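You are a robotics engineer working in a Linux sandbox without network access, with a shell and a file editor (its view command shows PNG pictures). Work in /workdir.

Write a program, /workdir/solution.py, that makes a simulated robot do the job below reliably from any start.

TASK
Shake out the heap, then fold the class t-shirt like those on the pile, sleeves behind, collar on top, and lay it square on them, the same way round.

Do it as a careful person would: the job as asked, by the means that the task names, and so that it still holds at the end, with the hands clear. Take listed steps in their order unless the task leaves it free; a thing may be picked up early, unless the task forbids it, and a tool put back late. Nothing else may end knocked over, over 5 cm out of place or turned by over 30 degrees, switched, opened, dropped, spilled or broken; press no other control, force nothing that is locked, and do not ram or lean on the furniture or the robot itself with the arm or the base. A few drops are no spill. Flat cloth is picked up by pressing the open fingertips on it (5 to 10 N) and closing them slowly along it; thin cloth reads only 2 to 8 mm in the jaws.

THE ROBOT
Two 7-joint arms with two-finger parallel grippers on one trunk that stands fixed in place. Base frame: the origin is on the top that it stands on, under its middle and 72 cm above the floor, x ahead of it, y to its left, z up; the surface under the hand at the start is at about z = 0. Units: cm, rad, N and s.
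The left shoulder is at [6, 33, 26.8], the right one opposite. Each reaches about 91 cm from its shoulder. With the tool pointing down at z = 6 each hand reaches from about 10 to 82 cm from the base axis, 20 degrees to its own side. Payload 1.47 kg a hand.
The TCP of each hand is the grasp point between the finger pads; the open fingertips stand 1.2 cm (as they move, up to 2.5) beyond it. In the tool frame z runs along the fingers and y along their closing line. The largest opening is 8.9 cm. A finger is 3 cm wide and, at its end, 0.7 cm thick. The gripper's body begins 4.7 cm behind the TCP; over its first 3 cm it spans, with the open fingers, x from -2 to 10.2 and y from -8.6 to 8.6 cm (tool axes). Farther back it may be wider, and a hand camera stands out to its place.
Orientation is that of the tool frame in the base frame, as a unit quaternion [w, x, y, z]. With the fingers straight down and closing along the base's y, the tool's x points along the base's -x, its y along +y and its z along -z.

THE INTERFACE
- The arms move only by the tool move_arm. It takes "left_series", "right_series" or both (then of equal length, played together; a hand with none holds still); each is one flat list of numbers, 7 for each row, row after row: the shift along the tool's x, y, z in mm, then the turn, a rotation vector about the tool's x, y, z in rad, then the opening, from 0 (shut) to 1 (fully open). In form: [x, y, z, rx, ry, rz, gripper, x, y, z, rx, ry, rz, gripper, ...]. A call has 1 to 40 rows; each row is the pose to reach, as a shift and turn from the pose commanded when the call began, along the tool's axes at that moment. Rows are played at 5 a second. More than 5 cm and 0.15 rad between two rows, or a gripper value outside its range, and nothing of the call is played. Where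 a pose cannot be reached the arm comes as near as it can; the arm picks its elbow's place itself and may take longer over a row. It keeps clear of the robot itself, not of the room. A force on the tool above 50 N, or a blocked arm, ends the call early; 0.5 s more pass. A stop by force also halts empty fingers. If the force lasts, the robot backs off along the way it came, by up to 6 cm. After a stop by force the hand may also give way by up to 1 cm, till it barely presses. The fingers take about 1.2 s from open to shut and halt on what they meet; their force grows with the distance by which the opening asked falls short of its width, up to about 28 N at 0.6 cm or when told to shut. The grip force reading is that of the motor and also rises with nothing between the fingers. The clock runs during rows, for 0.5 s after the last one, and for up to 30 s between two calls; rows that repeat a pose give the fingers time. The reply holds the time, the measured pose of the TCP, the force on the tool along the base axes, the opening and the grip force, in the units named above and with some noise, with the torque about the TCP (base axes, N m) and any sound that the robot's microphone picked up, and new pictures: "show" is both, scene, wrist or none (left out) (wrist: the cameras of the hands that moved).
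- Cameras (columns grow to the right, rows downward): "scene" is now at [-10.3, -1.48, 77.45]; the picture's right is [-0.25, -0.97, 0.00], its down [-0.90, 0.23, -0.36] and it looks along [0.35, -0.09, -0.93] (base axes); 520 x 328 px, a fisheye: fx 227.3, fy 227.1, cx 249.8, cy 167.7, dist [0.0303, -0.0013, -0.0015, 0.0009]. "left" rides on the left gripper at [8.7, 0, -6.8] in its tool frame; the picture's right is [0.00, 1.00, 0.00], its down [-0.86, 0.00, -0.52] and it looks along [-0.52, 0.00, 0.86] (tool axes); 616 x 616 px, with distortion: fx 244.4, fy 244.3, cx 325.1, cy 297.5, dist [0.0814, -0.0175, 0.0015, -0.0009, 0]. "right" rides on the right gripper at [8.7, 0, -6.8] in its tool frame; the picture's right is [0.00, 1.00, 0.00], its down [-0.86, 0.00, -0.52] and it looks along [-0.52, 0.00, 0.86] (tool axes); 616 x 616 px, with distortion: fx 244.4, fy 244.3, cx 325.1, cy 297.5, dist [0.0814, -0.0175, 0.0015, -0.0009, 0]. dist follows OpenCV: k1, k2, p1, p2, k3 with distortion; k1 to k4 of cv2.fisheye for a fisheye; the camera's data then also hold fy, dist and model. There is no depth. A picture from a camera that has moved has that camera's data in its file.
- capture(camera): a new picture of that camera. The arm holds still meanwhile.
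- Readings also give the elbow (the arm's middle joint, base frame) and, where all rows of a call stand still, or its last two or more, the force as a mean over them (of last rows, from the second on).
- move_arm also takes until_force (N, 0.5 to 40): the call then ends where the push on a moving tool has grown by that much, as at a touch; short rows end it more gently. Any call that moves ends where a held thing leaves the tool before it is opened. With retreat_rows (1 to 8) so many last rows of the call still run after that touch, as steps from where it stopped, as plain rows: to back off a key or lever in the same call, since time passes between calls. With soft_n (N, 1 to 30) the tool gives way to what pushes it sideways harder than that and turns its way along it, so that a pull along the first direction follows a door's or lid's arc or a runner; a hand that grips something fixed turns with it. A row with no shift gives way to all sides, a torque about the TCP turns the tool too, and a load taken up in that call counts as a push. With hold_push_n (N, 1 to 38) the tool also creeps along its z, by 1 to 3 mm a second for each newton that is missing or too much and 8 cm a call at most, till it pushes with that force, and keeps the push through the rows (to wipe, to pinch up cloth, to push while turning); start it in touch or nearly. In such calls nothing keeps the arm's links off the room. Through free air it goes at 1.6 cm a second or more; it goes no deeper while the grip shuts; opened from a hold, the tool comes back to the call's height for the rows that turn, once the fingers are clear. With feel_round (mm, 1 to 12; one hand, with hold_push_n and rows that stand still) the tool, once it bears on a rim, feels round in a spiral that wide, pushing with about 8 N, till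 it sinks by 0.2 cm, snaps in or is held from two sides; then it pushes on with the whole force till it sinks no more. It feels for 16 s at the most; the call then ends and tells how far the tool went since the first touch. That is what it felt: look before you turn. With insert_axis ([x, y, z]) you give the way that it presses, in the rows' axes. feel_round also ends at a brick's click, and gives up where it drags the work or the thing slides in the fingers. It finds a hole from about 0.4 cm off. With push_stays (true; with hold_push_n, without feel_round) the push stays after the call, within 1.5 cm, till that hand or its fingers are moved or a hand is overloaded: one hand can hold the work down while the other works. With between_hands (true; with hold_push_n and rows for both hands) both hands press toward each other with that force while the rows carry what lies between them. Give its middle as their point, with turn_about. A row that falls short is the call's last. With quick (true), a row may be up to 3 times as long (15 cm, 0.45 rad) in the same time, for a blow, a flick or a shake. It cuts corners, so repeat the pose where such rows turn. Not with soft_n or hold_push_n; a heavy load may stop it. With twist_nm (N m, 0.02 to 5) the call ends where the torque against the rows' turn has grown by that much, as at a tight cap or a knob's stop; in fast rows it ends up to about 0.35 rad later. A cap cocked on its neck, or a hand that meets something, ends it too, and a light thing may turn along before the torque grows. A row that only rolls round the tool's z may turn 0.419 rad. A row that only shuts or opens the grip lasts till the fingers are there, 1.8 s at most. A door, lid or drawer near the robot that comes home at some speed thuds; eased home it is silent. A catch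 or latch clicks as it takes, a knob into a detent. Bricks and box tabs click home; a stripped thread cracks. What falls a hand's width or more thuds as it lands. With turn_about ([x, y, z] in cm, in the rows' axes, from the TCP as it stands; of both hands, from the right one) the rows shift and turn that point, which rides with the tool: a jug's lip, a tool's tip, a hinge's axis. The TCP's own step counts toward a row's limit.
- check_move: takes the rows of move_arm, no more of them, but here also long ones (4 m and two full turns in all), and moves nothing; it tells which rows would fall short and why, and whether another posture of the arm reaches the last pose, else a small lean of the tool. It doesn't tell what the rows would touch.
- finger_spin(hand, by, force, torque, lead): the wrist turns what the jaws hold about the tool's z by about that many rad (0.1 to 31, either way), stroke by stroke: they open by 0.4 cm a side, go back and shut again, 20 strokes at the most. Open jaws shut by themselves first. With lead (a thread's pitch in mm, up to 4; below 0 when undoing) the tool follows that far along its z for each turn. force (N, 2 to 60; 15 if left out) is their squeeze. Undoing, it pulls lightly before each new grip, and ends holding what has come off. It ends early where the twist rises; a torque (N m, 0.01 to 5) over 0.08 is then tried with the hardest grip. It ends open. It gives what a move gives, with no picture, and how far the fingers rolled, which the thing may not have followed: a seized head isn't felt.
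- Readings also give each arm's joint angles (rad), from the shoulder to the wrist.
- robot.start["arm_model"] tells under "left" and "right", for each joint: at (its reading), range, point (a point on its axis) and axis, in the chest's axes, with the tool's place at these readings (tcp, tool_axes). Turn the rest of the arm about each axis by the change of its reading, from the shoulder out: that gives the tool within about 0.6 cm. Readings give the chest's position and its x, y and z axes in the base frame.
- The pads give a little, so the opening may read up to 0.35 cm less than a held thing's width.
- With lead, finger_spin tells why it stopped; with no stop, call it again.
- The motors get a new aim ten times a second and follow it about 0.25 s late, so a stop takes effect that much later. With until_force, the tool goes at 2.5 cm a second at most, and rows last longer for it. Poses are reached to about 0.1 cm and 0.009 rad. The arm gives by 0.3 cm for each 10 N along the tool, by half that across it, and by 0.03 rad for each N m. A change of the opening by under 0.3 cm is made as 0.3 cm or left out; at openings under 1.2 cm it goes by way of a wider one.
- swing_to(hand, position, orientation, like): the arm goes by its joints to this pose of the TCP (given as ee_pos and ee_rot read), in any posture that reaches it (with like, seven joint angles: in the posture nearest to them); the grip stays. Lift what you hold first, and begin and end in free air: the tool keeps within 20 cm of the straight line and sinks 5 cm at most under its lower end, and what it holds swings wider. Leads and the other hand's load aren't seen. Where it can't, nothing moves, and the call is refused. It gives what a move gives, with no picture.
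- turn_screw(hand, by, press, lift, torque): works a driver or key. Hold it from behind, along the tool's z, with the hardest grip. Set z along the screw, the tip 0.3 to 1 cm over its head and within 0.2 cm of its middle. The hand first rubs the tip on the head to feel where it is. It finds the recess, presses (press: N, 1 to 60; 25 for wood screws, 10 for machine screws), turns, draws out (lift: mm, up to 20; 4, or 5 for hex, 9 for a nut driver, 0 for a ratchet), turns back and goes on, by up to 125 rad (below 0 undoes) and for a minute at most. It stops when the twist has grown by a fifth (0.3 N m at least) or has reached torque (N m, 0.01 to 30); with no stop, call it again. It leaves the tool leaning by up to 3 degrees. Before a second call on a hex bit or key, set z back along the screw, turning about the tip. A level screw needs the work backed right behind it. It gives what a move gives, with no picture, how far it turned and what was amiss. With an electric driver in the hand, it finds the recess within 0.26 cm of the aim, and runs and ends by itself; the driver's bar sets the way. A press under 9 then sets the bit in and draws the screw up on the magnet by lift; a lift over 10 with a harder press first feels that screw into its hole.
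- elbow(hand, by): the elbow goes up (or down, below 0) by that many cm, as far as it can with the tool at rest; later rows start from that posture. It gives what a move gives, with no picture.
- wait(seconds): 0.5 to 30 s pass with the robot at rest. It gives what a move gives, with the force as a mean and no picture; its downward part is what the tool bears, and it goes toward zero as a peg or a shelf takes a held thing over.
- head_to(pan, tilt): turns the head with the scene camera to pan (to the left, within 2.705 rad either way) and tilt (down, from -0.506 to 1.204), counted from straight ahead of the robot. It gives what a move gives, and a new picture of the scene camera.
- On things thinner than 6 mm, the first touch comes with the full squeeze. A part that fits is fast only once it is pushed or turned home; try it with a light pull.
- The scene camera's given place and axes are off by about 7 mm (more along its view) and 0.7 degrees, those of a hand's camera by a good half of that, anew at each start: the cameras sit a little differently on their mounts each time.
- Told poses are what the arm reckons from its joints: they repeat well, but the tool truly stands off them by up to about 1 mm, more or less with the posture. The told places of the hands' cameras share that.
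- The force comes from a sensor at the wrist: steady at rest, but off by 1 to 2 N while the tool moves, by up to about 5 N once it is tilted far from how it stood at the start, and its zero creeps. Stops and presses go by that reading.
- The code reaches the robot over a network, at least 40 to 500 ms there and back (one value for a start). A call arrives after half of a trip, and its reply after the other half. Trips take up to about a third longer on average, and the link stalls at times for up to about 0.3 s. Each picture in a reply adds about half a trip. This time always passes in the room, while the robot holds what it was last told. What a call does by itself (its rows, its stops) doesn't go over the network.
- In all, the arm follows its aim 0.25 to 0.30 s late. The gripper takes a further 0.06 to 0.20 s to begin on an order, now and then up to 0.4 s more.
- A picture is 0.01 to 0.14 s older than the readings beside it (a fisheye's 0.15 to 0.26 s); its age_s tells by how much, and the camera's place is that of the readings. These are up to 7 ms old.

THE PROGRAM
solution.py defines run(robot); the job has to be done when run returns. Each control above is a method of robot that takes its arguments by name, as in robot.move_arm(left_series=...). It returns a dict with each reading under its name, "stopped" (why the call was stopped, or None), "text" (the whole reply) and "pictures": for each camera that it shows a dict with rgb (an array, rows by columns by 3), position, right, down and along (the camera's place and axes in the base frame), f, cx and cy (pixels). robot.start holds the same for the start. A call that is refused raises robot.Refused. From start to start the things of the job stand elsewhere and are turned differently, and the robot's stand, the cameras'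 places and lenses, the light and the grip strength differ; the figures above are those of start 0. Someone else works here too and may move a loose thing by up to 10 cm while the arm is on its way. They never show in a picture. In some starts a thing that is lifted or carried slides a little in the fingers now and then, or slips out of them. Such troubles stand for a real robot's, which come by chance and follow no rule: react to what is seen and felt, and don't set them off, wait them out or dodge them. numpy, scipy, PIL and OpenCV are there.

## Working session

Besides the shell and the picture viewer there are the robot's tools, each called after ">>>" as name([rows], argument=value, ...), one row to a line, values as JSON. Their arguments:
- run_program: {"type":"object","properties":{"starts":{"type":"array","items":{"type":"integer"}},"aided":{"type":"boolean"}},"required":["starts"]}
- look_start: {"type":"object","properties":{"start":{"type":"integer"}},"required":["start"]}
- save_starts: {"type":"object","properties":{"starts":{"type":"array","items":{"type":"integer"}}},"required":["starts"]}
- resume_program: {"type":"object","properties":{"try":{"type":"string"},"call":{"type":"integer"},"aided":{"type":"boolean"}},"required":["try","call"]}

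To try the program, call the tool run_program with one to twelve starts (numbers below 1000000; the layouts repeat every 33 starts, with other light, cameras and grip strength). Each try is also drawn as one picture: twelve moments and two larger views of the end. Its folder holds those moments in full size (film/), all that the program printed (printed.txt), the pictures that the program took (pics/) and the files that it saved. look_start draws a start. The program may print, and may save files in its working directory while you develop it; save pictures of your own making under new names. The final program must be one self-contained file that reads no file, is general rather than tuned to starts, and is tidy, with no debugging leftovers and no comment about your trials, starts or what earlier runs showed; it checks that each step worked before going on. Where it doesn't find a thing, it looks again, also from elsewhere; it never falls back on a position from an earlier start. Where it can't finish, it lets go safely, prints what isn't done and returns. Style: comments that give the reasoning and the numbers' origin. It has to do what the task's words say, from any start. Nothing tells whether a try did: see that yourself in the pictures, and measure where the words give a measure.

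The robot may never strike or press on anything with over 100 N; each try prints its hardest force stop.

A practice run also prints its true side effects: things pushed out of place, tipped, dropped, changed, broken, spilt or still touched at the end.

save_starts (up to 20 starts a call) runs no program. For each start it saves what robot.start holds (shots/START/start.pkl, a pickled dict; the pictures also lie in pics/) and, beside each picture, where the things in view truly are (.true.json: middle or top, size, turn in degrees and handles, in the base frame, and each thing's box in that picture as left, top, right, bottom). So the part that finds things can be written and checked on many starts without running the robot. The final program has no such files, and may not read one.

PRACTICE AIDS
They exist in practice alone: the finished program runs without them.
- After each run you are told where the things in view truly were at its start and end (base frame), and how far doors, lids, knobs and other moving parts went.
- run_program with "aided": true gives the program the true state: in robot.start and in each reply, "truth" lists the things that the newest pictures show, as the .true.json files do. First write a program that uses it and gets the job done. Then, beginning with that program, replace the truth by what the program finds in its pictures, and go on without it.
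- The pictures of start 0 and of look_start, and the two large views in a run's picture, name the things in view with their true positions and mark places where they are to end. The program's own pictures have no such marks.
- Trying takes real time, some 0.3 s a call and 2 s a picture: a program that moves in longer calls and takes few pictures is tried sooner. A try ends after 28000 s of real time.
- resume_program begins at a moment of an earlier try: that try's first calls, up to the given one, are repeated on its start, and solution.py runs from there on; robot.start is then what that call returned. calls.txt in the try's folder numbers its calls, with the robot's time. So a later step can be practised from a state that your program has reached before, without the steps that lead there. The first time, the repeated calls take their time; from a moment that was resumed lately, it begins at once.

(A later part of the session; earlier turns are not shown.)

```bash
cd /workdir; ls; wc -c src/*.py dev/*; cat src/a_base.py src/b_sight.py
```

```text
dev
old
pics
runs
shots
sim
solution.py
src
start0
state
v
  8078 src/a_base.py
  5831 src/b_sight.py
 19119 src/c_room.py
 16488 src/d_hands.py
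  9073 src/e_eyes.py
 13561 src/f_open.py
  8352 src/g_lay.py
  4445 src/h_fold.py
 12936 src/i_pile.py
  3751 src/j_job.py
  3678 dev/base0.py
  1091 dev/cam.py
   549 dev/cat.py
   579 dev/cl.sh
  7209 dev/dbg.py
  7878 dev/e10.py
  6118 dev/e11.py
  1334 dev/e12.py
   208 dev/e13.py
  1428 dev/e14.py
   599 dev/e15.py
  2461 dev/e16.py
  5111 dev/e7.py
  3024 dev/e8.py
  5195 dev/e9.py
  1616 dev/kin.py
  1570 dev/lay.py
   442 dev/lg.sh
  7570 dev/mock.py
   841 dev/mocks.sh
   592 dev/mont.py
  1960 dev/pl.py
  1598 dev/pl2.py
  1091 dev/raw.py
   852 dev/sheet.py
  1655 dev/sw.py
   680 dev/t1.py
  1159 dev/t2.py
  1448 dev/t3.py
   658 dev/t4.py
   561 dev/t5.py
  2243 dev/tabs.pkl
  1178 dev/top.py
   584 dev/tops.py
   663 dev/vs.py
   604 dev/x0.py
  3969 dev/x1.py
  3898 dev/x1_flap.py
   349 dev/xl.sh
  1947 dev/xp.py
187824 total
import numpy as np
import cv2
from scipy import ndimage, optimize
from scipy.spatial.transform import Rotation

UP = np.array([0.0, 0.0, 1.0])
HANDS = ("left", "right")
OTHER = {"left": "right", "right": "left"}
SIDES = {"left": 1, "right": -1}
SHOULDER = {"left": np.array([6.0, 33.0, 26.8]), "right": np.array([6.0, -33.0, 26.8])}
MAX_OPENING = 8.9
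QUARTERS, EIGHTHS = np.arange(4) * np.pi / 2, np.arange(8) * np.pi / 4


def unit(v):
    v = np.asarray(v, float)
    return v / (np.linalg.norm(v, axis=-1, keepdims=True) + 1e-12)


def wrap(angle):
    return (angle + np.pi) % (2 * np.pi) - np.pi


def heading(v):
    v = np.asarray(v, float)
    return np.arctan2(v[..., 1], v[..., 0])


def along(angle):
    return np.stack([np.cos(angle), np.sin(angle)], -1)


def left_of(v):
    v = np.asarray(v, float)
    return np.stack([-v[..., 1], v[..., 0]], -1)


def at_height(xy, z):
    xy = np.asarray(xy, float)[..., :2]
    return np.concatenate([xy, np.broadcast_to(np.asarray(z, float)[..., None], xy.shape[:-1] + (1,))], -1)


# ---------------------------------------------------------------- cameras

def project(pic, points):
    """Pixels of base-frame points, and whether the picture shows them."""
    d = np.asarray(points, float) - pic["position"]
    x, y, z = d @ pic["right"], d @ pic["down"], d @ pic["along"]
    k = pic["dist"]
    if pic["model"] == "fisheye":
        r = np.hypot(x, y) + 1e-9
        angle = np.arctan2(r, z)
        bent = angle * np.polyval([k[3], k[2], k[1], k[0], 1.0], angle ** 2)
        u, v = x / r * bent, y / r * bent
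        seen = angle < 1.05  # the lens goes black a little beyond this
    else:
        a, b = x / np.maximum(z, 1e-3), y / np.maximum(z, 1e-3)
        r2 = a * a + b * b
        gain = np.polyval([k[4], k[1], k[0], 1.0], r2)
        u = a * gain + 2 * k[2] * a * b + k[3] * (r2 + 2 * a * a)
        v = b * gain + k[2] * (r2 + 2 * b * b) + 2 * k[3] * a * b
        seen = (z > 0.1) & (r2 < 3.2)  # the picture's corners; beyond, the polynomial turns back
    px = np.stack([pic["f"] * u + pic["cx"], pic["fy"] * v + pic["cy"]], -1)
    rows, cols = pic["rgb"].shape[:2]
    seen &= (px[..., 0] > 1) & (px[..., 0] < cols - 2) & (px[..., 1] > 1) & (px[..., 1] < rows - 2)
    return px, seen


# ---------------------------------------------------------------- poses

# A pose is seven numbers: the fingertips' place (z is that of their lowest edge), the heading of the
# hand's camera side, the lean (the way the fingertips are swung out, in rad) and the opening in cm.
# A way is an array of poses.
TIP, Z, TURN, LEAN, OPENING = slice(0, 3), 2, 3, slice(4, 6), 6
FINGER = 2.7  # from the TCP to the ends of the nearly shut fingers


def pose(tip=(0.0, 0.0, 0.0), turn=0.0, lean=(0.0, 0.0), opening=0.0):
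    parts = [np.asarray(tip, float), np.asarray(turn, float)[..., None],
             np.asarray(lean, float), np.asarray(opening, float)[..., None]]
    shape = np.broadcast_shapes(*(part.shape[:-1] for part in parts))
    return np.concatenate([np.broadcast_to(part, shape + part.shape[-1:]) for part in parts], -1)


def changed(q, **parts):
    return pose(**{"tip": q[..., TIP], "turn": q[..., TURN], "lean": q[..., LEAN], "opening": q[..., OPENING], **parts})


def resampled(way, times):
    """The way's poses at fractional row numbers."""
    return np.stack([np.interp(times, np.arange(len(way)), column) for column in np.transpose(way)], -1)


def finer(way, parts):
    return resampled(way, np.arange((len(way) - 1) * parts + 1) / parts)


def fingers(q):
    """The way the fingers point."""
    tilt = np.linalg.norm(q[..., LEAN], axis=-1)
    return at_height(unit(q[..., LEAN]) * np.sin(tilt)[..., None], -np.cos(tilt))


def tool_frame(q):
    """The TCP and the tool's axes; a leaning finger, 3 by 0.7 cm at its end, stands on an edge."""
    x = at_height(along(q[..., TURN]), 0)
    upright = np.stack([x, np.cross(x, UP), np.broadcast_to(-UP, x.shape)], -1)
    tilt = Rotation.from_rotvec(at_height(-left_of(q[..., LEAN]), 0).reshape(-1, 3)).as_matrix()
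    axes = tilt.reshape(upright.shape) @ upright
    edge = np.abs(axes[..., 2, :2]) @ [[1.5], [0.7]]
    return q[..., TIP] - FINGER * axes[..., 2] + UP * edge, axes


def flange(q):
    """Where the hand's axis meets the arm, 24.7 cm behind the TCP in the arm model."""
    return q[..., TIP] - (FINGER + 24.7) * fingers(q)


def bearing(hand, p):
    """The heading from a shoulder; an arm gets behind the robot on the mast's side, so it counts on round that way."""
    return wrap(heading(np.asarray(p, float)[..., :2] - SHOULDER[hand][:2]) + SIDES[hand]) - SIDES[hand]


def roll(hand, q):
    """The last joint's angle: it reads zero with the camera facing away from the shoulder."""
    return q[..., TURN] - bearing(hand, flange(q))


def facing(hand, way):
    """The way with whole turns added to its headings, so that the last joint stays in mid-range."""
    rolls = roll(hand, way)
    middle = (rolls.max(-1, keepdims=True) + rolls.min(-1, keepdims=True)) / 2
    return changed(way, turn=way[..., TURN] + wrap(middle) - middle)


class Arms:
    """Moves the hands through poses given in the base frame."""

    def __init__(self, robot):
        self.robot, self.now = robot, robot.start
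        self.asked = {h: self.now[h + "_grip_width"] for h in HANDS}

    def call(self, name, **arguments):
        self.now = getattr(self.robot, name)(**arguments)
        return self.now

    def width(self, hand):
        return self.now[hand + "_grip_width"]

    def measured(self, hand):
        w, x, y, z = self.now[hand + "_ee_rot"]
        return np.array(self.now[hand + "_ee_pos"], float), Rotation.from_quat([x, y, z, w]).as_matrix()

    def where(self, hand):
        p, axes = self.measured(hand)
        lean = unit(axes[:2, 2]) * np.arccos(np.clip(-axes[2, 2], -1, 1))
        upright = Rotation.from_rotvec(at_height(left_of(lean), 0)).as_matrix() @ axes
        q = pose(p, heading(upright[:, 0]), lean, self.asked[hand])
        q[TIP] += p - tool_frame(q)[0]
        # The last joint tells which of the headings a full turn apart the wrist is really at.
        q[TURN] += 2 * np.pi * np.round((self.now[hand + "_joint angles"][6] * SIDES[hand] - roll(hand, q)) / (2 * np.pi))
        return q

    def series(self, rows):
        """Rows of poses as move_arm takes them."""
        series = {}
        for hand, way in rows.items():
            (p, axes), (places, turned) = self.measured(hand), tool_frame(way)
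            numbers = np.c_[10 * (places - p) @ axes, Rotation.from_matrix(axes.T @ turned).as_rotvec(),
                            np.clip(way[:, OPENING] / MAX_OPENING, 0, 1)]
            series[hand + "_series"] = numbers.round(4).ravel().tolist()
        return series

    def play(self, rows, **options):
        """Sends rows as they are; False where the robot stopped."""
        rows = {h: np.array(way) for h, way in rows.items()}
        for first in range(0, max(map(len, rows.values())), 40):
            part = {h: way[first:first + 40] for h, way in rows.items()}
            self.asked.update({h: way[-1, OPENING] for h, way in part.items()})
            if self.call("move_arm", **self.series(part), **options)["stopped"]:
                return False
        return True

    def go(self, ways, step=4.3, **options):
        """Plays the hands' ways together, at most step cm a row and within move_arm's limits."""
        ways = {h: np.vstack([self.where(h), way]) for h, way in ways.items()}
        legs = np.diff(list(ways.values()), axis=1)
        turns = np.linalg.norm(legs[..., TURN:OPENING], axis=-1) / (0.4 if options.get("quick") else 0.135)
        counts = np.ceil(np.maximum(np.linalg.norm(legs[..., TIP], axis=-1) / step, turns).max(0) + 1e-6)
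        times = np.concatenate([leg + np.arange(1, count + 1) / count for leg, count in enumerate(counts)])
        return self.play({h: resampled(way, times) for h, way in ways.items()}, **options)

    def picture(self, camera):
        return self.robot.capture(camera=camera)["pictures"][camera]


# ---------------------------------------------------------------- seeing from above

class Grid:
    """Square cells on the table's plane; arrays over it are indexed [x, y]."""

    def __init__(self, middle, half, cell):
        self.cell, self.corner = cell, np.asarray(middle, float)[:2] - half
        steps = np.arange(0, 2 * half, cell)
        self.xy = self.corner + np.stack(np.meshgrid(steps, steps, indexing="ij"), -1)

    def read(self, array, xy, outside=0.0):
        """The array's values at places, interpolated."""
        index = np.moveaxis((np.asarray(xy, float)[..., :2] - self.corner) / self.cell, -1, 0)
        flat = ndimage.map_coordinates(array.astype(np.float32), index.reshape(2, -1), order=1, cval=outside)
        return flat.reshape(index.shape[1:])


def log_colours(pic, points):
    """log(R/G), log(B/G) and log(G) where the points show; the ratios hardly change with the light."""
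    px, seen = project(pic, points)
    px = np.where(seen[..., None], px, 0).astype(np.float32)
    smooth = cv2.GaussianBlur(pic["rgb"].astype(np.float32), (0, 0), 0.7)
    r, g, b = np.moveaxis(np.log(cv2.remap(smooth, px[..., 0], px[..., 1], cv2.INTER_LINEAR) + 3), -1, 0)
    return np.stack([r - g, b - g, g], -1), seen


def behind(eye, points, balls):
    """Which points the balls (x, y, z, radius) hide from the eye."""
    rays = unit(points - eye).astype(np.float32)
    hidden = np.zeros(rays.shape[:-1], bool)
    for ball in balls:
        distance = np.linalg.norm(ball[:3] - eye)
        if distance > ball[3]:
            hidden |= rays @ ((ball[:3] - eye) / distance) > np.sqrt(1 - (ball[3] / distance) ** 2)
    return hidden


class View:
    """The cloth around a place as seen from above, put together from pictures."""

    def __init__(self, sights, middle, height=0.5, half=34.0, cell=0.25, pile=None):
        """sights: (picture, balls that stand in its way), the best first."""
        self.grid = Grid(middle, half, cell)
        points = at_height(self.grid.xy, height)
        self.colours, self.seen = np.zeros(points.shape, np.float32), np.zeros(points.shape[:2], bool)
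        for pic, balls in sights:
            colours, seen = log_colours(pic, points)
            seen &= ~behind(pic["position"], points, balls) & ~self.seen
            if pile:
                seen &= ~pile.hides(pic["position"], points)
            if pic["model"] != "fisheye":
                # The fingertips reach up to 25 rows below the middle of a hand camera's picture.
                seen &= project(pic, points)[0][..., 1] < pic["cy"] + 20
            self.colours[seen] = colours[seen]
            self.seen |= seen
        self.teal = self.seen & is_cloth(self.colours)
        self.mask = self.points = self.picture = None

    def of(self, piece):
        """Makes it the view of one piece: its cells, its points and those of its print."""
        self.mask, self.points, self.picture = piece, self.grid.xy[piece], self.grid.xy[self.orange() & piece]
        return self

    def pieces(self, allowed=True):
        """The pieces of cloth larger than a palm, their prints included."""
        labels, _ = ndimage.label(ndimage.binary_opening(self.teal & allowed))
        large = [k for k, cells in enumerate(np.bincount(labels.ravel())) if k and cells * self.grid.cell ** 2 > 60]
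        return [ndimage.binary_fill_holes((labels == k) | (self.orange() & hull(labels == k))) for k in large]

    def orange(self):
        """The print is redder and much less blue than the table's wood."""
        wood = np.median(self.colours[self.seen & ~self.teal & ndimage.binary_dilation(self.teal, iterations=24)], 0)
        off = self.colours - wood
        return ndimage.binary_opening(self.seen & (off[..., 0] > 0.1) & (off[..., 1] < -0.2) & (off[..., 2] > -0.65))

    def shows_print(self, least=8):
        """The print's orange covers about 20 square cm."""
        return len(self.picture) * self.grid.cell ** 2 > least

    def roughness(self):
        """How much lighter or darker, in per cent, the most rumpled tenth of the piece is than what lies around."""
        inner = ndimage.binary_erosion(self.mask & self.teal, iterations=5)
        near, wide = (ndimage.gaussian_filter(self.colours[..., 2] * inner, reach)[inner]
                      / ndimage.gaussian_filter(inner * 1.0, reach)[inner] for reach in (2, 10))
        return 100 * np.percentile(np.abs(near - wide), 90) if inner.any() else 100.0

    def area(self, mask):
        return np.count_nonzero(mask) * self.grid.cell ** 2


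def hull(mask):
    filled = np.zeros(mask.shape, np.uint8)
    if mask.any():
        cv2.fillConvexPoly(filled, cv2.convexHull(cv2.findNonZero(mask.astype(np.uint8))), 1)
    return filled > 0


def corner(points, outward):
    """The cloth's last point in a direction, and the way out through it."""
    depth = points @ unit(outward)
    ends = points[depth > depth.max() - 0.4]
    tip = ends[np.linalg.norm(ends - points[np.argmax(depth)], axis=1) < 4].mean(0)
    return tip, unit(tip - points[np.linalg.norm(points - tip, axis=1) < 4].mean(0))


def farthest(points, place):
    return corner(points, points[np.argmax(np.linalg.norm(points - place[:2], axis=1))] - place[:2])


def box(points):
    """Middle, heading of the long side, length and width of the least rectangle round points."""
    middle, sides, degrees = cv2.minAreaRect(points.astype(np.float32))
    return np.array(middle), np.radians(degrees + 90 * (sides[1] > sides[0])), max(sides), min(sides)


def edges(points, stations):
    """The least and the greatest second coordinate of points at these first coordinates."""
    rows = [points[np.abs(points[:, 0] - station) < 0.6, 1] for station in stations]
    return np.transpose([(row.min(), row.max()) if len(row) else (np.nan, np.nan) for row in rows])
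```

```bash
cd /workdir; cat src/c_room.py src/d_hands.py
```

```text
# ---------------------------------------------------------------- the robot's bulk

# From the arm model: shoulder to elbow, elbow to wrist, and the wrist's offset from the hand's axis.
UPPER_ARM, FOREARM, WRIST_OFFSET = 29.8, 35.1, 7.6
# Balls (tool axes, radius) that cover the fingers, the gripper's body, the camera and the flange.
HAND_BALLS = np.array([[0, 0, -1, 2.6], [0, 4.6, -7.5, 3.4], [0, -4.6, -7.5, 3.4], [7.5, 0, -7.5, 3.6], [0, 3, -13, 4.2],
                       [0, -3, -13, 4.2], [5, 0, -12, 3.4], [0, 0, -19, 5.0], [0, 0, -24.7, 5.2]])
# The head stands on a post, a bar along x some 10 cm up, and a thin mast that leans back.
MAST_BALLS = np.array([[0, 0, 3, 4.8]] + [[x, 0, 9.5, 3.3] for x in (-8.5, -4, 0, 4.6)]
                      + [[-1 - 0.22 * (z - 11.5), 0, z, 2.4] for z in range(14, 72, 4)] + [[-16, 0, 79, 9]])
POST_RADIUS, PEDESTAL_RADIUS = 4.3, 6.5
# An elbow that is swivelled by this angle takes the arm's balls, from the wrist on, so far to the side.
SWIVEL, LAID_BACK = 0.9, np.array([6, 9.5, 13, 17, 21, 14])
# Parts of an arm's balls: the hand, all that swings about, the part round the shoulder, the pedestal.
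ON_HAND, SWINGING, ON_BASE, ON_PEDESTAL = slice(0, 9), slice(0, 15), slice(15, None), slice(-3, None)


def wrist(hand, q):
    """The wrist's middle: it lies beside the hand's axis, toward the shoulder."""
    end, down = flange(q), fingers(q)
    outward = at_height(along(bearing(hand, end)), 0)
    return end - WRIST_OFFSET * unit(outward - down * np.sum(outward * down, -1, keepdims=True))


def elbow_up(hand, place):
    """The upper arm's slope and the elbow's inner angle, with the elbow up and the wrist at a place."""
    off = place - SHOULDER[hand]
    span = np.linalg.norm(off, axis=-1) + 1e-9
    bend = np.arccos(np.clip((UPPER_ARM ** 2 + span ** 2 - FOREARM ** 2) / (2 * UPPER_ARM * span), -1, 1))
    inner = np.arccos(np.clip((UPPER_ARM ** 2 + FOREARM ** 2 - span ** 2) / (2 * UPPER_ARM * FOREARM), -1, 1))
    return np.arcsin(off[..., 2] / span) + bend, inner


def posture(hand, q, swivel=0.0):
    """Both sets of joint angles for a pose, roughly, and the elbow's height; the constants are the links' cranks.

    swivel turns the elbow about the line from shoulder to wrist: above zero to the back when the arm points inward.
    """
    joint, angle = wrist(hand, q), -SIDES[hand] * bearing(hand, flange(q))  # the left arm reads as a mirrored right one
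    slope, inner = elbow_up(hand, joint)
    turned = Rotation.from_rotvec(-swivel * unit(joint - SHOULDER[hand]) * [1, -SIDES[hand], 1])
    upper, third = (turned.apply(at_height(along(angle) * np.cos(rise), np.sin(rise))) for rise in (slope, slope + 0.177))
    fourth, bend = turned.apply(at_height(left_of(along(angle)), 0)), np.pi - inner + 0.4
    pitch = np.pi / 2 - bend + slope + 0.177 - q[LEAN] @ along(bearing(hand, flange(q)))
    sets = []
    for sign in (1, -1):
        second = at_height(left_of(unit(sign * third[:2])), 0)
        sets.append([heading(sign * third), sign * np.arccos(third[2]), np.arctan2(np.cross(third, second) @ fourth, second @ fourth),
                     bend, swivel, pitch, SIDES[hand] * roll(hand, q) - 0.7 * swivel])
    return np.array(sets), SHOULDER[hand][2] + UPPER_ARM * upper[2]


def arm_balls(hand, q):
    """Balls (x, y, z, radius) over an arm with its elbow up."""
    (tcp, axes), shoulder, joint = tool_frame(q), SHOULDER[hand], wrist(hand, q)
    outward, slope = along(bearing(hand, joint)), elbow_up(hand, joint)[0]
    elbow = shoulder + UPPER_ARM * at_height(outward * np.cos(slope)[..., None], np.sin(slope))
    aside = at_height(left_of(outward), 0)
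    links = [joint + (elbow - joint) * t for t in (0, 0.25, 0.5, 0.75, 1)] + [elbow + (shoulder - elbow) / 3]
    # The shoulder's housing bulges to the sides.
    links += [shoulder + (elbow - shoulder) * t + aside * b for t, b in ((1 / 3, 5), (1 / 3, -5), (0, 3.5), (0, -3.5))]
    links += [np.broadcast_to(at_height(shoulder, z), tcp.shape) for z in (17, 9, 2)]
    radii = np.r_[HAND_BALLS[:, 3], 5.5, 5.5, 6, 6, 7, 7, [7.5] * 4, [PEDESTAL_RADIUS] * 3]
    middles = np.concatenate([tcp[..., None, :] + HAND_BALLS[:, :3] @ np.swapaxes(axes, -1, -2), np.stack(links, -2)], -2)
    return np.concatenate([middles, np.broadcast_to(radii[:, None], middles.shape[:-1] + (1,))], -1).astype(np.float32)


def gap(balls, others):
    """The least distance between two sets of balls."""
    a, b = balls[..., :3], np.swapaxes(others[..., :3], -1, -2).astype(np.float32)
    squares = np.sum(a * a, -1, keepdims=True) + np.sum(b * b, -2, keepdims=True) - 2 * (a @ b)
    return ((np.sqrt(np.abs(squares)) - others[..., None, :, 3].astype(np.float32)).min(-1) - balls[..., 3]).min(-1)


def past_mast(hand, q, balls, shifts=0.0):
    """The gap between the mast and an arm, which keeps 3.8 cm more to its sides than its balls tell."""
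    back = -SIDES[hand] * left_of(along(bearing(hand, flange(q))))[..., None, :] @ np.eye(2, 4)
    arm = balls[..., ON_HAND.stop:SWINGING.stop, :]
    sides = [arm + np.reshape(shifts + bulge, (-1, 1)) * back for bulge in (3.8, -3.8)]
    return gap(np.concatenate(sides, -2).astype(np.float32), MAST_BALLS)


def reaching(hand, q):
    """The poses with the fingers swung outward where the upright hand would not get that far."""
    lack = np.linalg.norm(wrist(hand, q) - SHOULDER[hand], axis=-1) - (UPPER_ARM + FOREARM - 6)
    tilt = np.clip(lack / 20, 0, np.interp(q[..., Z], [1, 10], [0.25, 0.7]))  # 1 rad gains about 20 cm
    return changed(q, lean=q[..., LEAN] + tilt[..., None] * along(bearing(hand, q)))


# ---------------------------------------------------------------- the table

def is_cloth(colours):
    """The shirts are teal, with far less red than green; wood, robot and print have more."""
    return colours[..., 0] < -0.25


class Table:
    """The table's top as a rectangle, and which of its sides have something higher beside them."""

    OVERHANG = 3.0  # a counter's slab may stand out over the table by about 2 cm

    def __init__(self, views):
        """views: (picture of the head camera, balls of the robot as it stood)."""
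        grid = Grid((0, 0), 110, 1.0)
        points = at_height(grid.xy, 0)
        # The robot stands on the table, so the strips beside its mast show the table's colour.
        sample = (np.abs(grid.xy[..., 0]) < 12) & (np.abs(np.abs(grid.xy[..., 1]) - 15) < 6)
        wood, shown, bright = (np.zeros(sample.shape) for _ in range(3))
        for pic, balls in views:
            colours, seen = log_colours(pic, points)
            seen &= ~behind(pic["position"], points, balls) & ~ndimage.binary_dilation(is_cloth(colours), iterations=3)
            if np.count_nonzero(sample & seen) < 30:
                continue
            off = colours - np.median(colours[sample & seen], 0)
            wood += seen & np.all(np.abs(off) < [0.07, 0.1, 0.45], -1)
            bright += seen & (off[..., 2] > -0.2)
            shown += seen
        known = shown > 0
        labels, _ = ndimage.label(ndimage.binary_opening(wood > 0.4 * shown, np.ones((3, 3))))
        places, is_top = grid.xy[known], (np.isin(labels, labels[sample]) & (labels > 0))[known]
        angle = max(np.arange(0, np.pi / 2, 0.05), key=lambda a: self.fit(places[::5], is_top[::5], a)[0])
        angle = max(angle + np.arange(-0.04, 0.045, 0.008), key=lambda a: self.fit(places, is_top, a)[0])
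        self.normals = along(angle + np.arange(4) * np.pi / 2)
        self.limits = self.fit(places, is_top, angle)[1]
        self.walls = []
        beyond = places @ self.normals.T - self.limits
        for side in range(4):
            abreast, out = np.delete(beyond, side, 1).max(1) < -3, beyond[:, side]
            # Floor and cupboard fronts are dark. A higher top is bright, and from the head it
            # appears some 15 cm farther out than it stands.
            band = abreast & (out > 12) & (out < 30)
            if band.any() and np.mean(bright[known][band] > 0) > 0.7:
                self.walls.append(side)
                # Only a narrow dark gap parts it from the table, and its colour may be much the same.
                for back in np.arange(-10, 0, 0.5):
                    strip = abreast & (np.abs(out - back) < 0.5)
                    if np.count_nonzero(strip) > 15 and is_top[strip].mean() < 0.55:
                        self.limits[side] += back
                        break

    @staticmethod
    def fit(places, is_top, angle):
        """The sides, one after the other, go where they take in most table and least else."""
        out = places @ along(angle + np.arange(4) * np.pi / 2).T
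        votes, limits = np.where(is_top, 1.0, -1.0), np.full(4, 28.0)
        for side in list(range(4)) * 2:
            inside = np.all(np.delete(out - limits, side, 1) < 0, 1)
            sums = np.cumsum(np.histogram(out[inside, side], np.arange(0, 150, 0.5), weights=votes[inside])[0])
            limits[side] = 0.5 * (np.argmax(sums) + 1)
        return votes[np.all(out < limits, 1)].sum(), limits

    def inside(self, xy):
        """Distance to the nearest edge, below zero off the table."""
        return (self.limits - np.asarray(xy)[..., :2] @ self.normals.T).min(-1)

    def onto(self, xy):
        """The nearest place where the fingertips still stand on the table."""
        return xy - np.maximum(xy @ self.normals.T - self.limits + 2, 0) @ self.normals

    def from_walls(self, xy):
        distances = self.limits - self.OVERHANG - np.asarray(xy)[..., :2] @ self.normals.T
        return distances[..., self.walls].min(-1, initial=99.0)


# ---------------------------------------------------------------- finding room

class Frame:
    """A place and heading on the table, or arrays of them; local points are (ahead, to the left, up)."""

    def __init__(self, origin, angle):
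        self.origin, self.angle = np.asarray(origin, float)[..., :2], np.asarray(angle, float)

    def __getitem__(self, which):
        return Frame(self.origin[which], self.angle[which])

    def place(self, local):
        local = np.asarray(local, float)
        spread = (...,) + (None,) * (local.ndim - 1) + (slice(None),)
        ahead = along(self.angle)[spread]
        xy = self.origin[spread] + ahead * local[..., :1] + left_of(ahead) * local[..., 1:2]
        return xy if local.shape[-1] == 2 else at_height(xy, local[..., 2])

    def local(self, xy):
        off, ahead = np.asarray(xy, float)[..., :2] - self.origin, along(self.angle)
        return np.stack([off @ ahead, off @ left_of(ahead)], -1)

    def ways(self, local):
        """The hands' local ways in the base frame."""
        turned = Frame(0 * self.origin, self.angle)
        return {h: facing(h, pose(self.place(way[:, TIP]), way[:, TURN] + self.angle[..., None],
                                  turned.place(way[:, LEAN]), way[:, OPENING])) for h, way in local.items()}


class Pile:
    """The top of the pile; its frame lies in the middle and heads toward the collar."""

    def __init__(self, frame, length, width, height):
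        self.frame, self.length, self.width, self.height = frame, length, width, height

    def outside(self, xy):
        """Distance from the pile's outline, below zero over the pile."""
        off = np.abs(self.frame.local(xy)) - [self.length / 2, self.width / 2]
        return np.linalg.norm(np.maximum(off, 0), axis=-1) + np.minimum(off.max(-1), 0)

    def hides(self, eye, points):
        """Which points lie under or behind the pile, seen from the eye; its lower shirts may stand out 1 cm."""
        rays = (eye - points) / (eye[2] - points[..., 2:])
        return np.any([self.outside(points + rays * np.maximum(z - points[..., 2:], 0)) < 1.2
                       for z in np.linspace(0, self.height, 4)], 0)


class Room:
    """Margins in cm: above zero, a hand or a piece of cloth has room where it is to go."""

    def __init__(self, table):
        self.table, self.pile = table, None

    def for_arm(self, hand, q, balls, folded):
        radius, bottom = balls[..., 3], balls[..., 2] - balls[..., 3]
        # Over a wall the edge is free from 22 cm up; farther in, things may stand up to 42 cm.
        wall = self.table.from_walls(balls) - radius + np.interp(bottom, [20, 24, 34, 40, 44], [0, 10, 15, 16, 60])
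        below = bottom
        if self.pile:
            beside, above = np.maximum(self.pile.outside(balls), 0), np.maximum(balls[..., 2] - self.pile.height, 0)
            below = np.minimum(below, np.hypot(beside, above) - radius)
        joint = wrist(hand, q)
        span, inward = np.linalg.norm(joint - SHOULDER[hand], axis=-1), -SIDES[hand] * bearing(hand, joint)
        # Behind the robot, the elbow can be laid back to get round the mast; it is better not to need that.
        laid_back = np.minimum(past_mast(hand, q, balls, LAID_BACK), np.minimum(-10 - flange(q)[..., 0], 1.5))
        return [wall[..., SWINGING].min(-1), below[..., 1:ON_HAND.stop].min(-1),
                gap(balls[..., ON_HAND, :], MAST_BALLS), np.maximum(past_mast(hand, q, balls), laid_back),
                gap(balls[..., ON_HAND, :], balls[..., ON_BASE.start + 2:, :]) + 1,
                np.minimum(UPPER_ARM + FOREARM - 2.5 - span, span - folded),  # 2.5 cm short of a stretched arm
                30 * np.minimum(3.5 - inward, 1.6 + inward),  # the first joint ends at 3.05 rad, the third helps it on
                20 * (2.85 - np.abs(roll(hand, q))),  # the last joint's range
                20 * (1.2 - np.linalg.norm(q[..., LEAN], axis=-1))]

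    def for_arms(self, ways, folded=12.5):
        """The margins of each kind, along the last axis; a hand that is left out counts as parked.

        folded: how near the wrist gets to the shoulder before the arm, with its elbow up, meets itself.
        """
        balls = {h: arm_balls(h, way) for h, way in ways.items()}
        margins = [margin for h, way in ways.items() for margin in self.for_arm(h, way, balls[h], folded)]
        for h in ways:
            parked = np.array([[*SHOULDER[OTHER[h]][:2], z, r] for z, r in ((5, 7), (16, 7), (27, 11), (37, 12))])
            margins.append(gap(balls[h][..., SWINGING, :], balls.get(OTHER[h], parked)) - 1.5)  # move_arm's own distance
        return np.stack(np.broadcast_arrays(*margins), -1)

    def for_sliding(self, xy):
        """Cloth that is pushed along flat keeps on the table and off the walls, the robot's feet and the pile."""
        gaps = np.minimum.reduce([self.table.from_walls(xy) + Table.OVERHANG - 1, self.pile.outside(xy) - 0.5,
                                  np.linalg.norm(xy, axis=-1) - POST_RADIUS]
                                 + [np.linalg.norm(xy - SHOULDER[h][:2], axis=-1) - PEDESTAL_RADIUS for h in HANDS])
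        # Brushing past does no harm, but what it is pushed against crumples it.
        return 1.5 + np.minimum(np.minimum(gaps, 4 * gaps), self.table.inside(xy) + 2)

    def for_hanging(self, xy):
        """Hanging cloth also meets the bar under the mast, and it swings."""
< truncated lines 262-376 >
...    """Like go, and makes sure that the hands arrived and still hold what they held."""
        ways = {h: np.atleast_2d(way) for h, way in ways.items()}
        for _ in range(2):
            self.set_elbows(ways)
            self.go(ways, **options)
            self.check_grips()
            stop = self.now["stopped"]
            if "until_force" in options or (not stop and self.arrived(ways)):
                return
            if stop and "left the tool" not in stop:
                raise Setback(stop)
            # A joint was at its end, or cloth has dropped off an open finger: on from the nearest row.
            nearest = np.argmin(sum(np.linalg.norm((way - self.where(h))[:, TIP], axis=1) for h, way in ways.items()))
            ways = at_row(ways, slice(nearest, None))
        raise Setback("a hand falls short of where it is sent")

    def check_grips(self):
        lost = {h for h in self.holding if self.width(h) < 0.08}  # one layer reads 0.2 cm
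        self.holding -= lost
        if lost:
            raise Setback(f"the cloth is not in the {' and '.join(sorted(lost))} hand")

    def margins(self, ways):
        return self.room.for_arms({**{h: self.where(h) for h in self.holding}, **ways})

    def choose(self, options, costs=0.0, give=WITH_CLOTH, enough=2.0, tries=4, margins=None):
        """Of options, each {hand: way}, the one with most room for least cost, eased where it needs it.

        Returns its number, its ways and its room.
        """
        def rate(ways):
            rooms = np.minimum(margins(ways).min(-1), enough)
            return rooms.min() + rooms.mean(), rooms.min()

        margins = margins or self.margins
        rolled = [sum(abs(way[0, TURN] - self.where(h)[TURN]) for h, way in option.items()) for option in options]
        costs = np.add(costs, 0.1 * np.array(rolled)) + [2.5 * crossed(option) for option in options]
        scores, rooms = np.transpose([rate(option) for option in options])
        k = np.argmax(scores - costs)
        best = (scores[k] - costs[k], k, options[k], rooms[k])
        # Easing wins back most of the room that an option lacks, so its cost counts for more.
        for k in np.argsort(costs - 0.3 * scores)[:tries]:
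            if 2 * enough - costs[k] > best[0] + 0.5:
                ways, price = ease(options[k], margins, give, enough)
                score, room = rate(ways)
                if score - price - costs[k] > best[0]:
                    best = (score - price - costs[k], k, ways, room)
        return best[1:]

    def parked(self, hand):
        """Folded up beside its own shoulder, on the side where the hand is now."""
        angle = SIDES[hand] * (0.2 if abs(bearing(hand, flange(self.where(hand)))) < np.pi / 2 else -2.8)
        return pose(at_height(SHOULDER[hand][:2] + 24 * along(angle), 43), angle, opening=PINCH_SPAN)

    @staticmethod
    def route(hand, start, goal, height, level=0.0, tucked=None, passing=None):
        """Corners of a way up to height, across at level and down: poses with (bearing, radius) for (x, y).

        tucked is the radius, and passing the roll, at which the hand goes between its pedestal and the mast.
        """
        keys = np.array([start] * 4 + [goal] * 4)
        off = flange(keys)[:, :2] - SHOULDER[hand][:2]
        keys[:, 0], keys[:, 1], keys[:, TURN] = bearing(hand, flange(keys)), np.linalg.norm(off, axis=1), roll(hand, keys)
        keys[1:7, Z] = np.maximum(keys[1:7, Z], height)
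        keys[3:5, Z] = np.maximum(keys[3:5, Z], level)
        if tucked:
            keys[2:6, 1], keys[2:6, Z], keys[2:6, LEAN] = tucked, np.maximum(keys[2:6, Z], 29), 0
            keys[3:5, TURN] = keys[3:5, TURN] if passing is None else passing
        # The farther out, the lower the hand must be held.
        highest = np.sqrt(np.maximum(60 ** 2 - (keys[:, 1] - WRIST_OFFSET) ** 2, 150)) + 27 * (1 + fingers(keys)[:, 2])
        keys[1:7, Z] = np.minimum(keys[:, Z], highest)[1:7]
        return keys

    @staticmethod
    def rows_through(routes):
        """The routes as ways with about 5 cm or 0.3 rad from row to row."""
        keys = np.array(list(routes.values()))
        legs = np.diff(keys, axis=1)
        radius = np.maximum(keys[:, 1:, 1], keys[:, :-1, 1])
        needs = [np.sqrt((legs[..., 0] * radius) ** 2 + legs[..., 1] ** 2 + legs[..., Z] ** 2) / 5, np.abs(legs[..., 0]) / 0.25,
                 np.abs(legs[..., 0] + legs[..., TURN]) / 0.3, np.linalg.norm(legs[..., LEAN], axis=-1) / 0.15]
        counts = np.ceil(np.max(needs, (0, 1)) - 0.02)
        times = np.concatenate([[0]] + [leg + np.arange(1, count + 1) / count for leg, count in enumerate(counts)] + [[7]])
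        ways = {}
        for hand, route in routes.items():
            rows = resampled(route, times)
            angle, radius = rows[:, 0].copy(), rows[:, 1:2].copy()
            rows[:, :2] = 0
            rows[:, :2] = SHOULDER[hand][:2] + radius * along(angle) - flange(rows)[:, :2]
            ways[hand] = changed(rows, turn=rows[:, TURN] + angle)
        return ways

    def find_way(self, starts, goals, height):
        """The way with most room for the hands in goals, and how much less it has than it could."""
        still = {h: q for h, q in starts.items() if h not in goals}
        ends = self.room.for_arms({**still, **{h: np.array([starts[h], goals[h]]) for h in goals}}).min()
        enough, found = min(ends, 2.0), []  # no way has more room than its ends
        tucks = [(hands, radius, passing) for hands in {*((h,) for h in goals), tuple(goals)}
                 for radius, passing in ((21.0, None), (18.0, None), (19.0, -np.pi / 2), (19.0, np.pi / 2))]
        for level, (hands, *tuck) in [(z, ((), None)) for z in (0, 21, 32, 42)] + [(z, t) for z in (29, 41) for t in sorted(tucks, key=str)]:
            ways = self.rows_through({h: self.route(h, starts[h], goals[h], height, level, *tuck * (h in hands)) for h in goals})
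            margins = self.room.for_arms({**still, **ways}).min(-1)
            if margins.min() > enough - 0.5:
                return ways, 0.0
            found.append((np.sum(np.maximum(enough - margins, 0) ** 2), margins.min(), ways))
        best = max((entry[1:] for entry in found), key=lambda entry: entry[0])
        for _, _, seed in sorted(found, key=lambda entry: entry[0])[:3]:
            lows = np.array([way[:, Z] for way in seed.values()])
            count = lows.shape[1]
            # The ends stay where they are, a hand near the table goes straight up or down, and none sinks.
            from_ends = np.minimum(np.arange(count), count - 2 - np.arange(count))
            free = np.clip(from_ends / 3, 0, 1) * np.clip(lows.min(0) / 10, 0, 1)

            def margins(ways):
                sunk = [way[..., Z] - np.minimum(low, height) + 2 for way, low in zip(ways.values(), lows)]
                return np.concatenate([self.room.for_arms({**still, **ways}), np.stack(sunk, -1)], -1)

            ways = ease(seed, margins, np.outer(free, IN_THE_AIR), 2.0)[0]
            best = max(best, (margins(ways).min(), ways), key=lambda entry: entry[0])
            if best[0] > enough - 1:
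                break
        return best[1], enough - best[0]

    def travel(self, goals, height=9.0):
        """Takes hands to poses by a way that has room; an empty hand with nothing to do is parked."""
        goals = dict(goals)
        for idle in set(HANDS) - set(goals) - self.holding:
            if np.linalg.norm((self.parked(idle) - self.where(idle))[TIP]) > 1:
                goals[idle] = self.parked(idle)
        if all(np.linalg.norm((q - self.where(h))[[0, 1, TURN]] * [1, 1, 10]) < 2 for h, q in goals.items()):
            height = 0.0
        orders = [[goals]] if goals else [[]]
        if len(goals) == 2:
            # In turn; or one of them makes way for the other first.
            orders += [[{h: goals[h]}, {OTHER[h]: goals[OTHER[h]]}] for h in HANDS]
            orders += [[{h: self.parked(h)}, {OTHER[h]: goals[OTHER[h]]}, {h: goals[h]}] for h in HANDS if h not in self.holding]
        best = (np.inf, [])
        for order in orders:
            places, lack, legs = {h: self.where(h) for h in HANDS}, 0.0, []
            for part in order:
                ways, short = self.find_way(places, part, height)
                places.update(part)
                lack = max(lack, short, -self.room.for_arms(places).min() * (part is not order[-1]))
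                legs.append(ways)
                if lack > best[0]:
                    break
            best = min(best, (lack, legs), key=lambda entry: entry[0])
            if best[0] < 1.2:
                break
        if best[0] > 3.5:
            raise Setback("there is no room for the hands to pass")
        for ways in best[1]:
            self.follow(ways)

    def follow(self, ways):
        """Plays ways from their second row on, in parts of 0.9 rad round the arms' bases, so that they stay upright."""
        rounds = np.max([np.cumsum(np.abs(np.diff(bearing(h, flange(way))))) for h, way in ways.items()], 0)
        high = np.flatnonzero(np.min([way[:, Z] for way in ways.values()], 0) > 8)
        stops = {*(np.flatnonzero(np.diff(rounds // 0.9)) + 1), len(rounds)}
        if len(high) and high[-1] > 0 and rounds[-1] % 0.9 > 0.4:
            stops.add(high[-1])
        first = 0
        for stop in sorted(stops):
            self.move({h: way[first + 1:stop + 1] for h, way in ways.items()}, step=8, quick=True)
            first = stop

    def set_elbow(self, hand, swivel):
        """Rows turn the third joint along with the first, till the elbow lies on its side; this puts it in place."""
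        def aside():
            return -SIDES[hand] * (self.now[hand + "_elbow"] - SHOULDER[hand])[:2] @ left_of(along(bearing(hand, flange(q))))

        def joints():
            return np.array(self.now[hand + "_joint angles"])

        def swing(like):
            self.call("swing_to", hand=hand, position=self.now[hand + "_ee_pos"], orientation=self.now[hand + "_ee_rot"],
                      like=like.tolist())

        q, side = self.where(hand), np.sign(swivel)
        if np.abs(np.r_[joints(), swivel] - self.elbow_set[hand]).max() < 0.2:
            return
        try:
            if abs(aside()) > 7 if side == 0 else side * aside() < -4:
                self.call("elbow", hand=hand, by=30)
            if side:
                # The elbow goes down on the side where it is, so a small swing first takes it over the top.
                if side * aside() < 2 and q[Z] > 7:
                    swing(min(posture(hand, q, 0.2 * side)[0], key=lambda like: np.abs(like - joints()).max()))
                drop = self.now[hand + "_elbow"][2] - posture(hand, q, swivel)[1]
                if side * aside() > 1 and drop > 2:
                    self.call("elbow", hand=hand, by=-drop)
            # A swing also takes joints back from their ends, but the tool strays by some cm on the way.
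            elif q[Z] > 7 and np.linalg.norm((q - self.where(OTHER[hand]))[TIP]) > 24:
                upright = min(posture(hand, q)[0], key=lambda like: abs(like[2]))
                upright[0] = -SIDES[hand] * bearing(hand, flange(q))
                if np.abs(joints() - upright)[[0, 2, 4]].max() > 0.9:
                    swing(upright)
        except self.robot.Refused:
            pass  # the elbow is as near to its place as it gets there
        self.elbow_set[hand] = np.r_[joints(), swivel]

    def set_elbows(self, ways):
        """Upright, but laid back where these ways take the arm close round the mast."""
        for hand, way in ways.items():
            way = np.vstack([self.where(hand), way])
            close = (past_mast(hand, way, arm_balls(hand, way)) < 1) & (flange(way)[:, 0] < -8)
            self.set_elbow(hand, SWIVEL * close.any())

    def touch_down(self, poses):
        """Sets the fingertips on the cloth: on the table its height is known, on the pile it is felt for."""
        unsure = max(q[Z] for q in poses.values()) > 2
        self.travel({h: q + pose((4 if unsure else 0.3) * UP) for h, q in poses.items()}, height=14 if unsure else 9)
        for hand in poses if unsure else ():
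            self.move({hand: poses[hand] - pose(2.5 * UP)}, step=0.4, until_force=3)
        self.set_elbows(poses)

    def pinch(self, poses, span=PINCH_SPAN, inward=None, lifted=None):
        """Presses the open fingertips on the cloth with 7 N, closes them slowly along it and lifts it a little.

        A hand that comes up empty tries again, wider, and a little toward the place inward if there is one.
        """
        for _ in range(3):
            self.touch_down({h: changed(q, opening=span) for h, q in poses.items()})
            openings = np.r_[span, span, np.arange(span - 0.7, 0.8, -0.7), 0]
            self.play({h: changed(self.where(h), opening=openings) for h in poses}, hold_push_n=7)
            self.holding |= set(poses)
            self.go({h: lifted[h] if lifted else self.where(h) + pose(3 * UP) for h in poses})
            empty = [h for h in poses if self.width(h) < 0.08]
            if not empty:
                return
            self.let_go(*empty, rise=1.0, span=span)
            poses = {h: poses[h] + (0 if inward is None else pose(at_height(1.5 * unit(inward - poses[h][:2]), 0))) for h in empty}
            span += 0.7
        raise Setback("the fingers do not get hold of the cloth")

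    def stretch(self, ways):
        """Draws the hands apart to the ways' first poses; returns the ways, narrowed if the cloth got taut before.

        A pull of 4 N tells that, and is well below what tears it out of a pinch.
        """
        self.move(at_row(ways, 0), until_force=4)
        if self.now["stopped"]:
            wanted, got = ((poses["left"] - poses["right"])[..., TIP] for poses in (ways, {h: self.where(h) for h in HANDS}))
            inward = pose(unit(wanted) * (np.linalg.norm(wanted[0]) + 1.5 - np.linalg.norm(got)) / 2)
            ways = {h: ways[h] - s * inward for h, s in SIDES.items()}
            self.move(at_row(ways, 0))
        return ways

    def let_go(self, *hands, rise=8.0, span=PINCH_SPAN):
        """Opens the fingers and draws them back along their length, or straight up where that has more room."""
        self.holding -= set(hands)
        if hands:
            now = {h: changed(self.where(h), opening=span) for h in hands}
            options = [{h: np.array([q, q + pose(rise * (UP * upward - fingers(q) * (1 - upward)))]) for h, q in now.items()}
                       for upward in (0, 1)]
            self.move(self.choose(options, [0, 0.2], tries=0)[1])

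    def shake(self, direction):
        """Three jerks of 7 cm to each side, each with a drop of 4 cm."""
        jerks = [at_height(7 * s * direction, -dip) for s, dip in ((1, 0), (-1, 4), (1, 0), (-1, 4), (1, 0), (0, 0), (0, 0))]
        self.play({h: self.where(h) + pose(jerks) for h in self.holding}, quick=True)
        self.check_grips()
```

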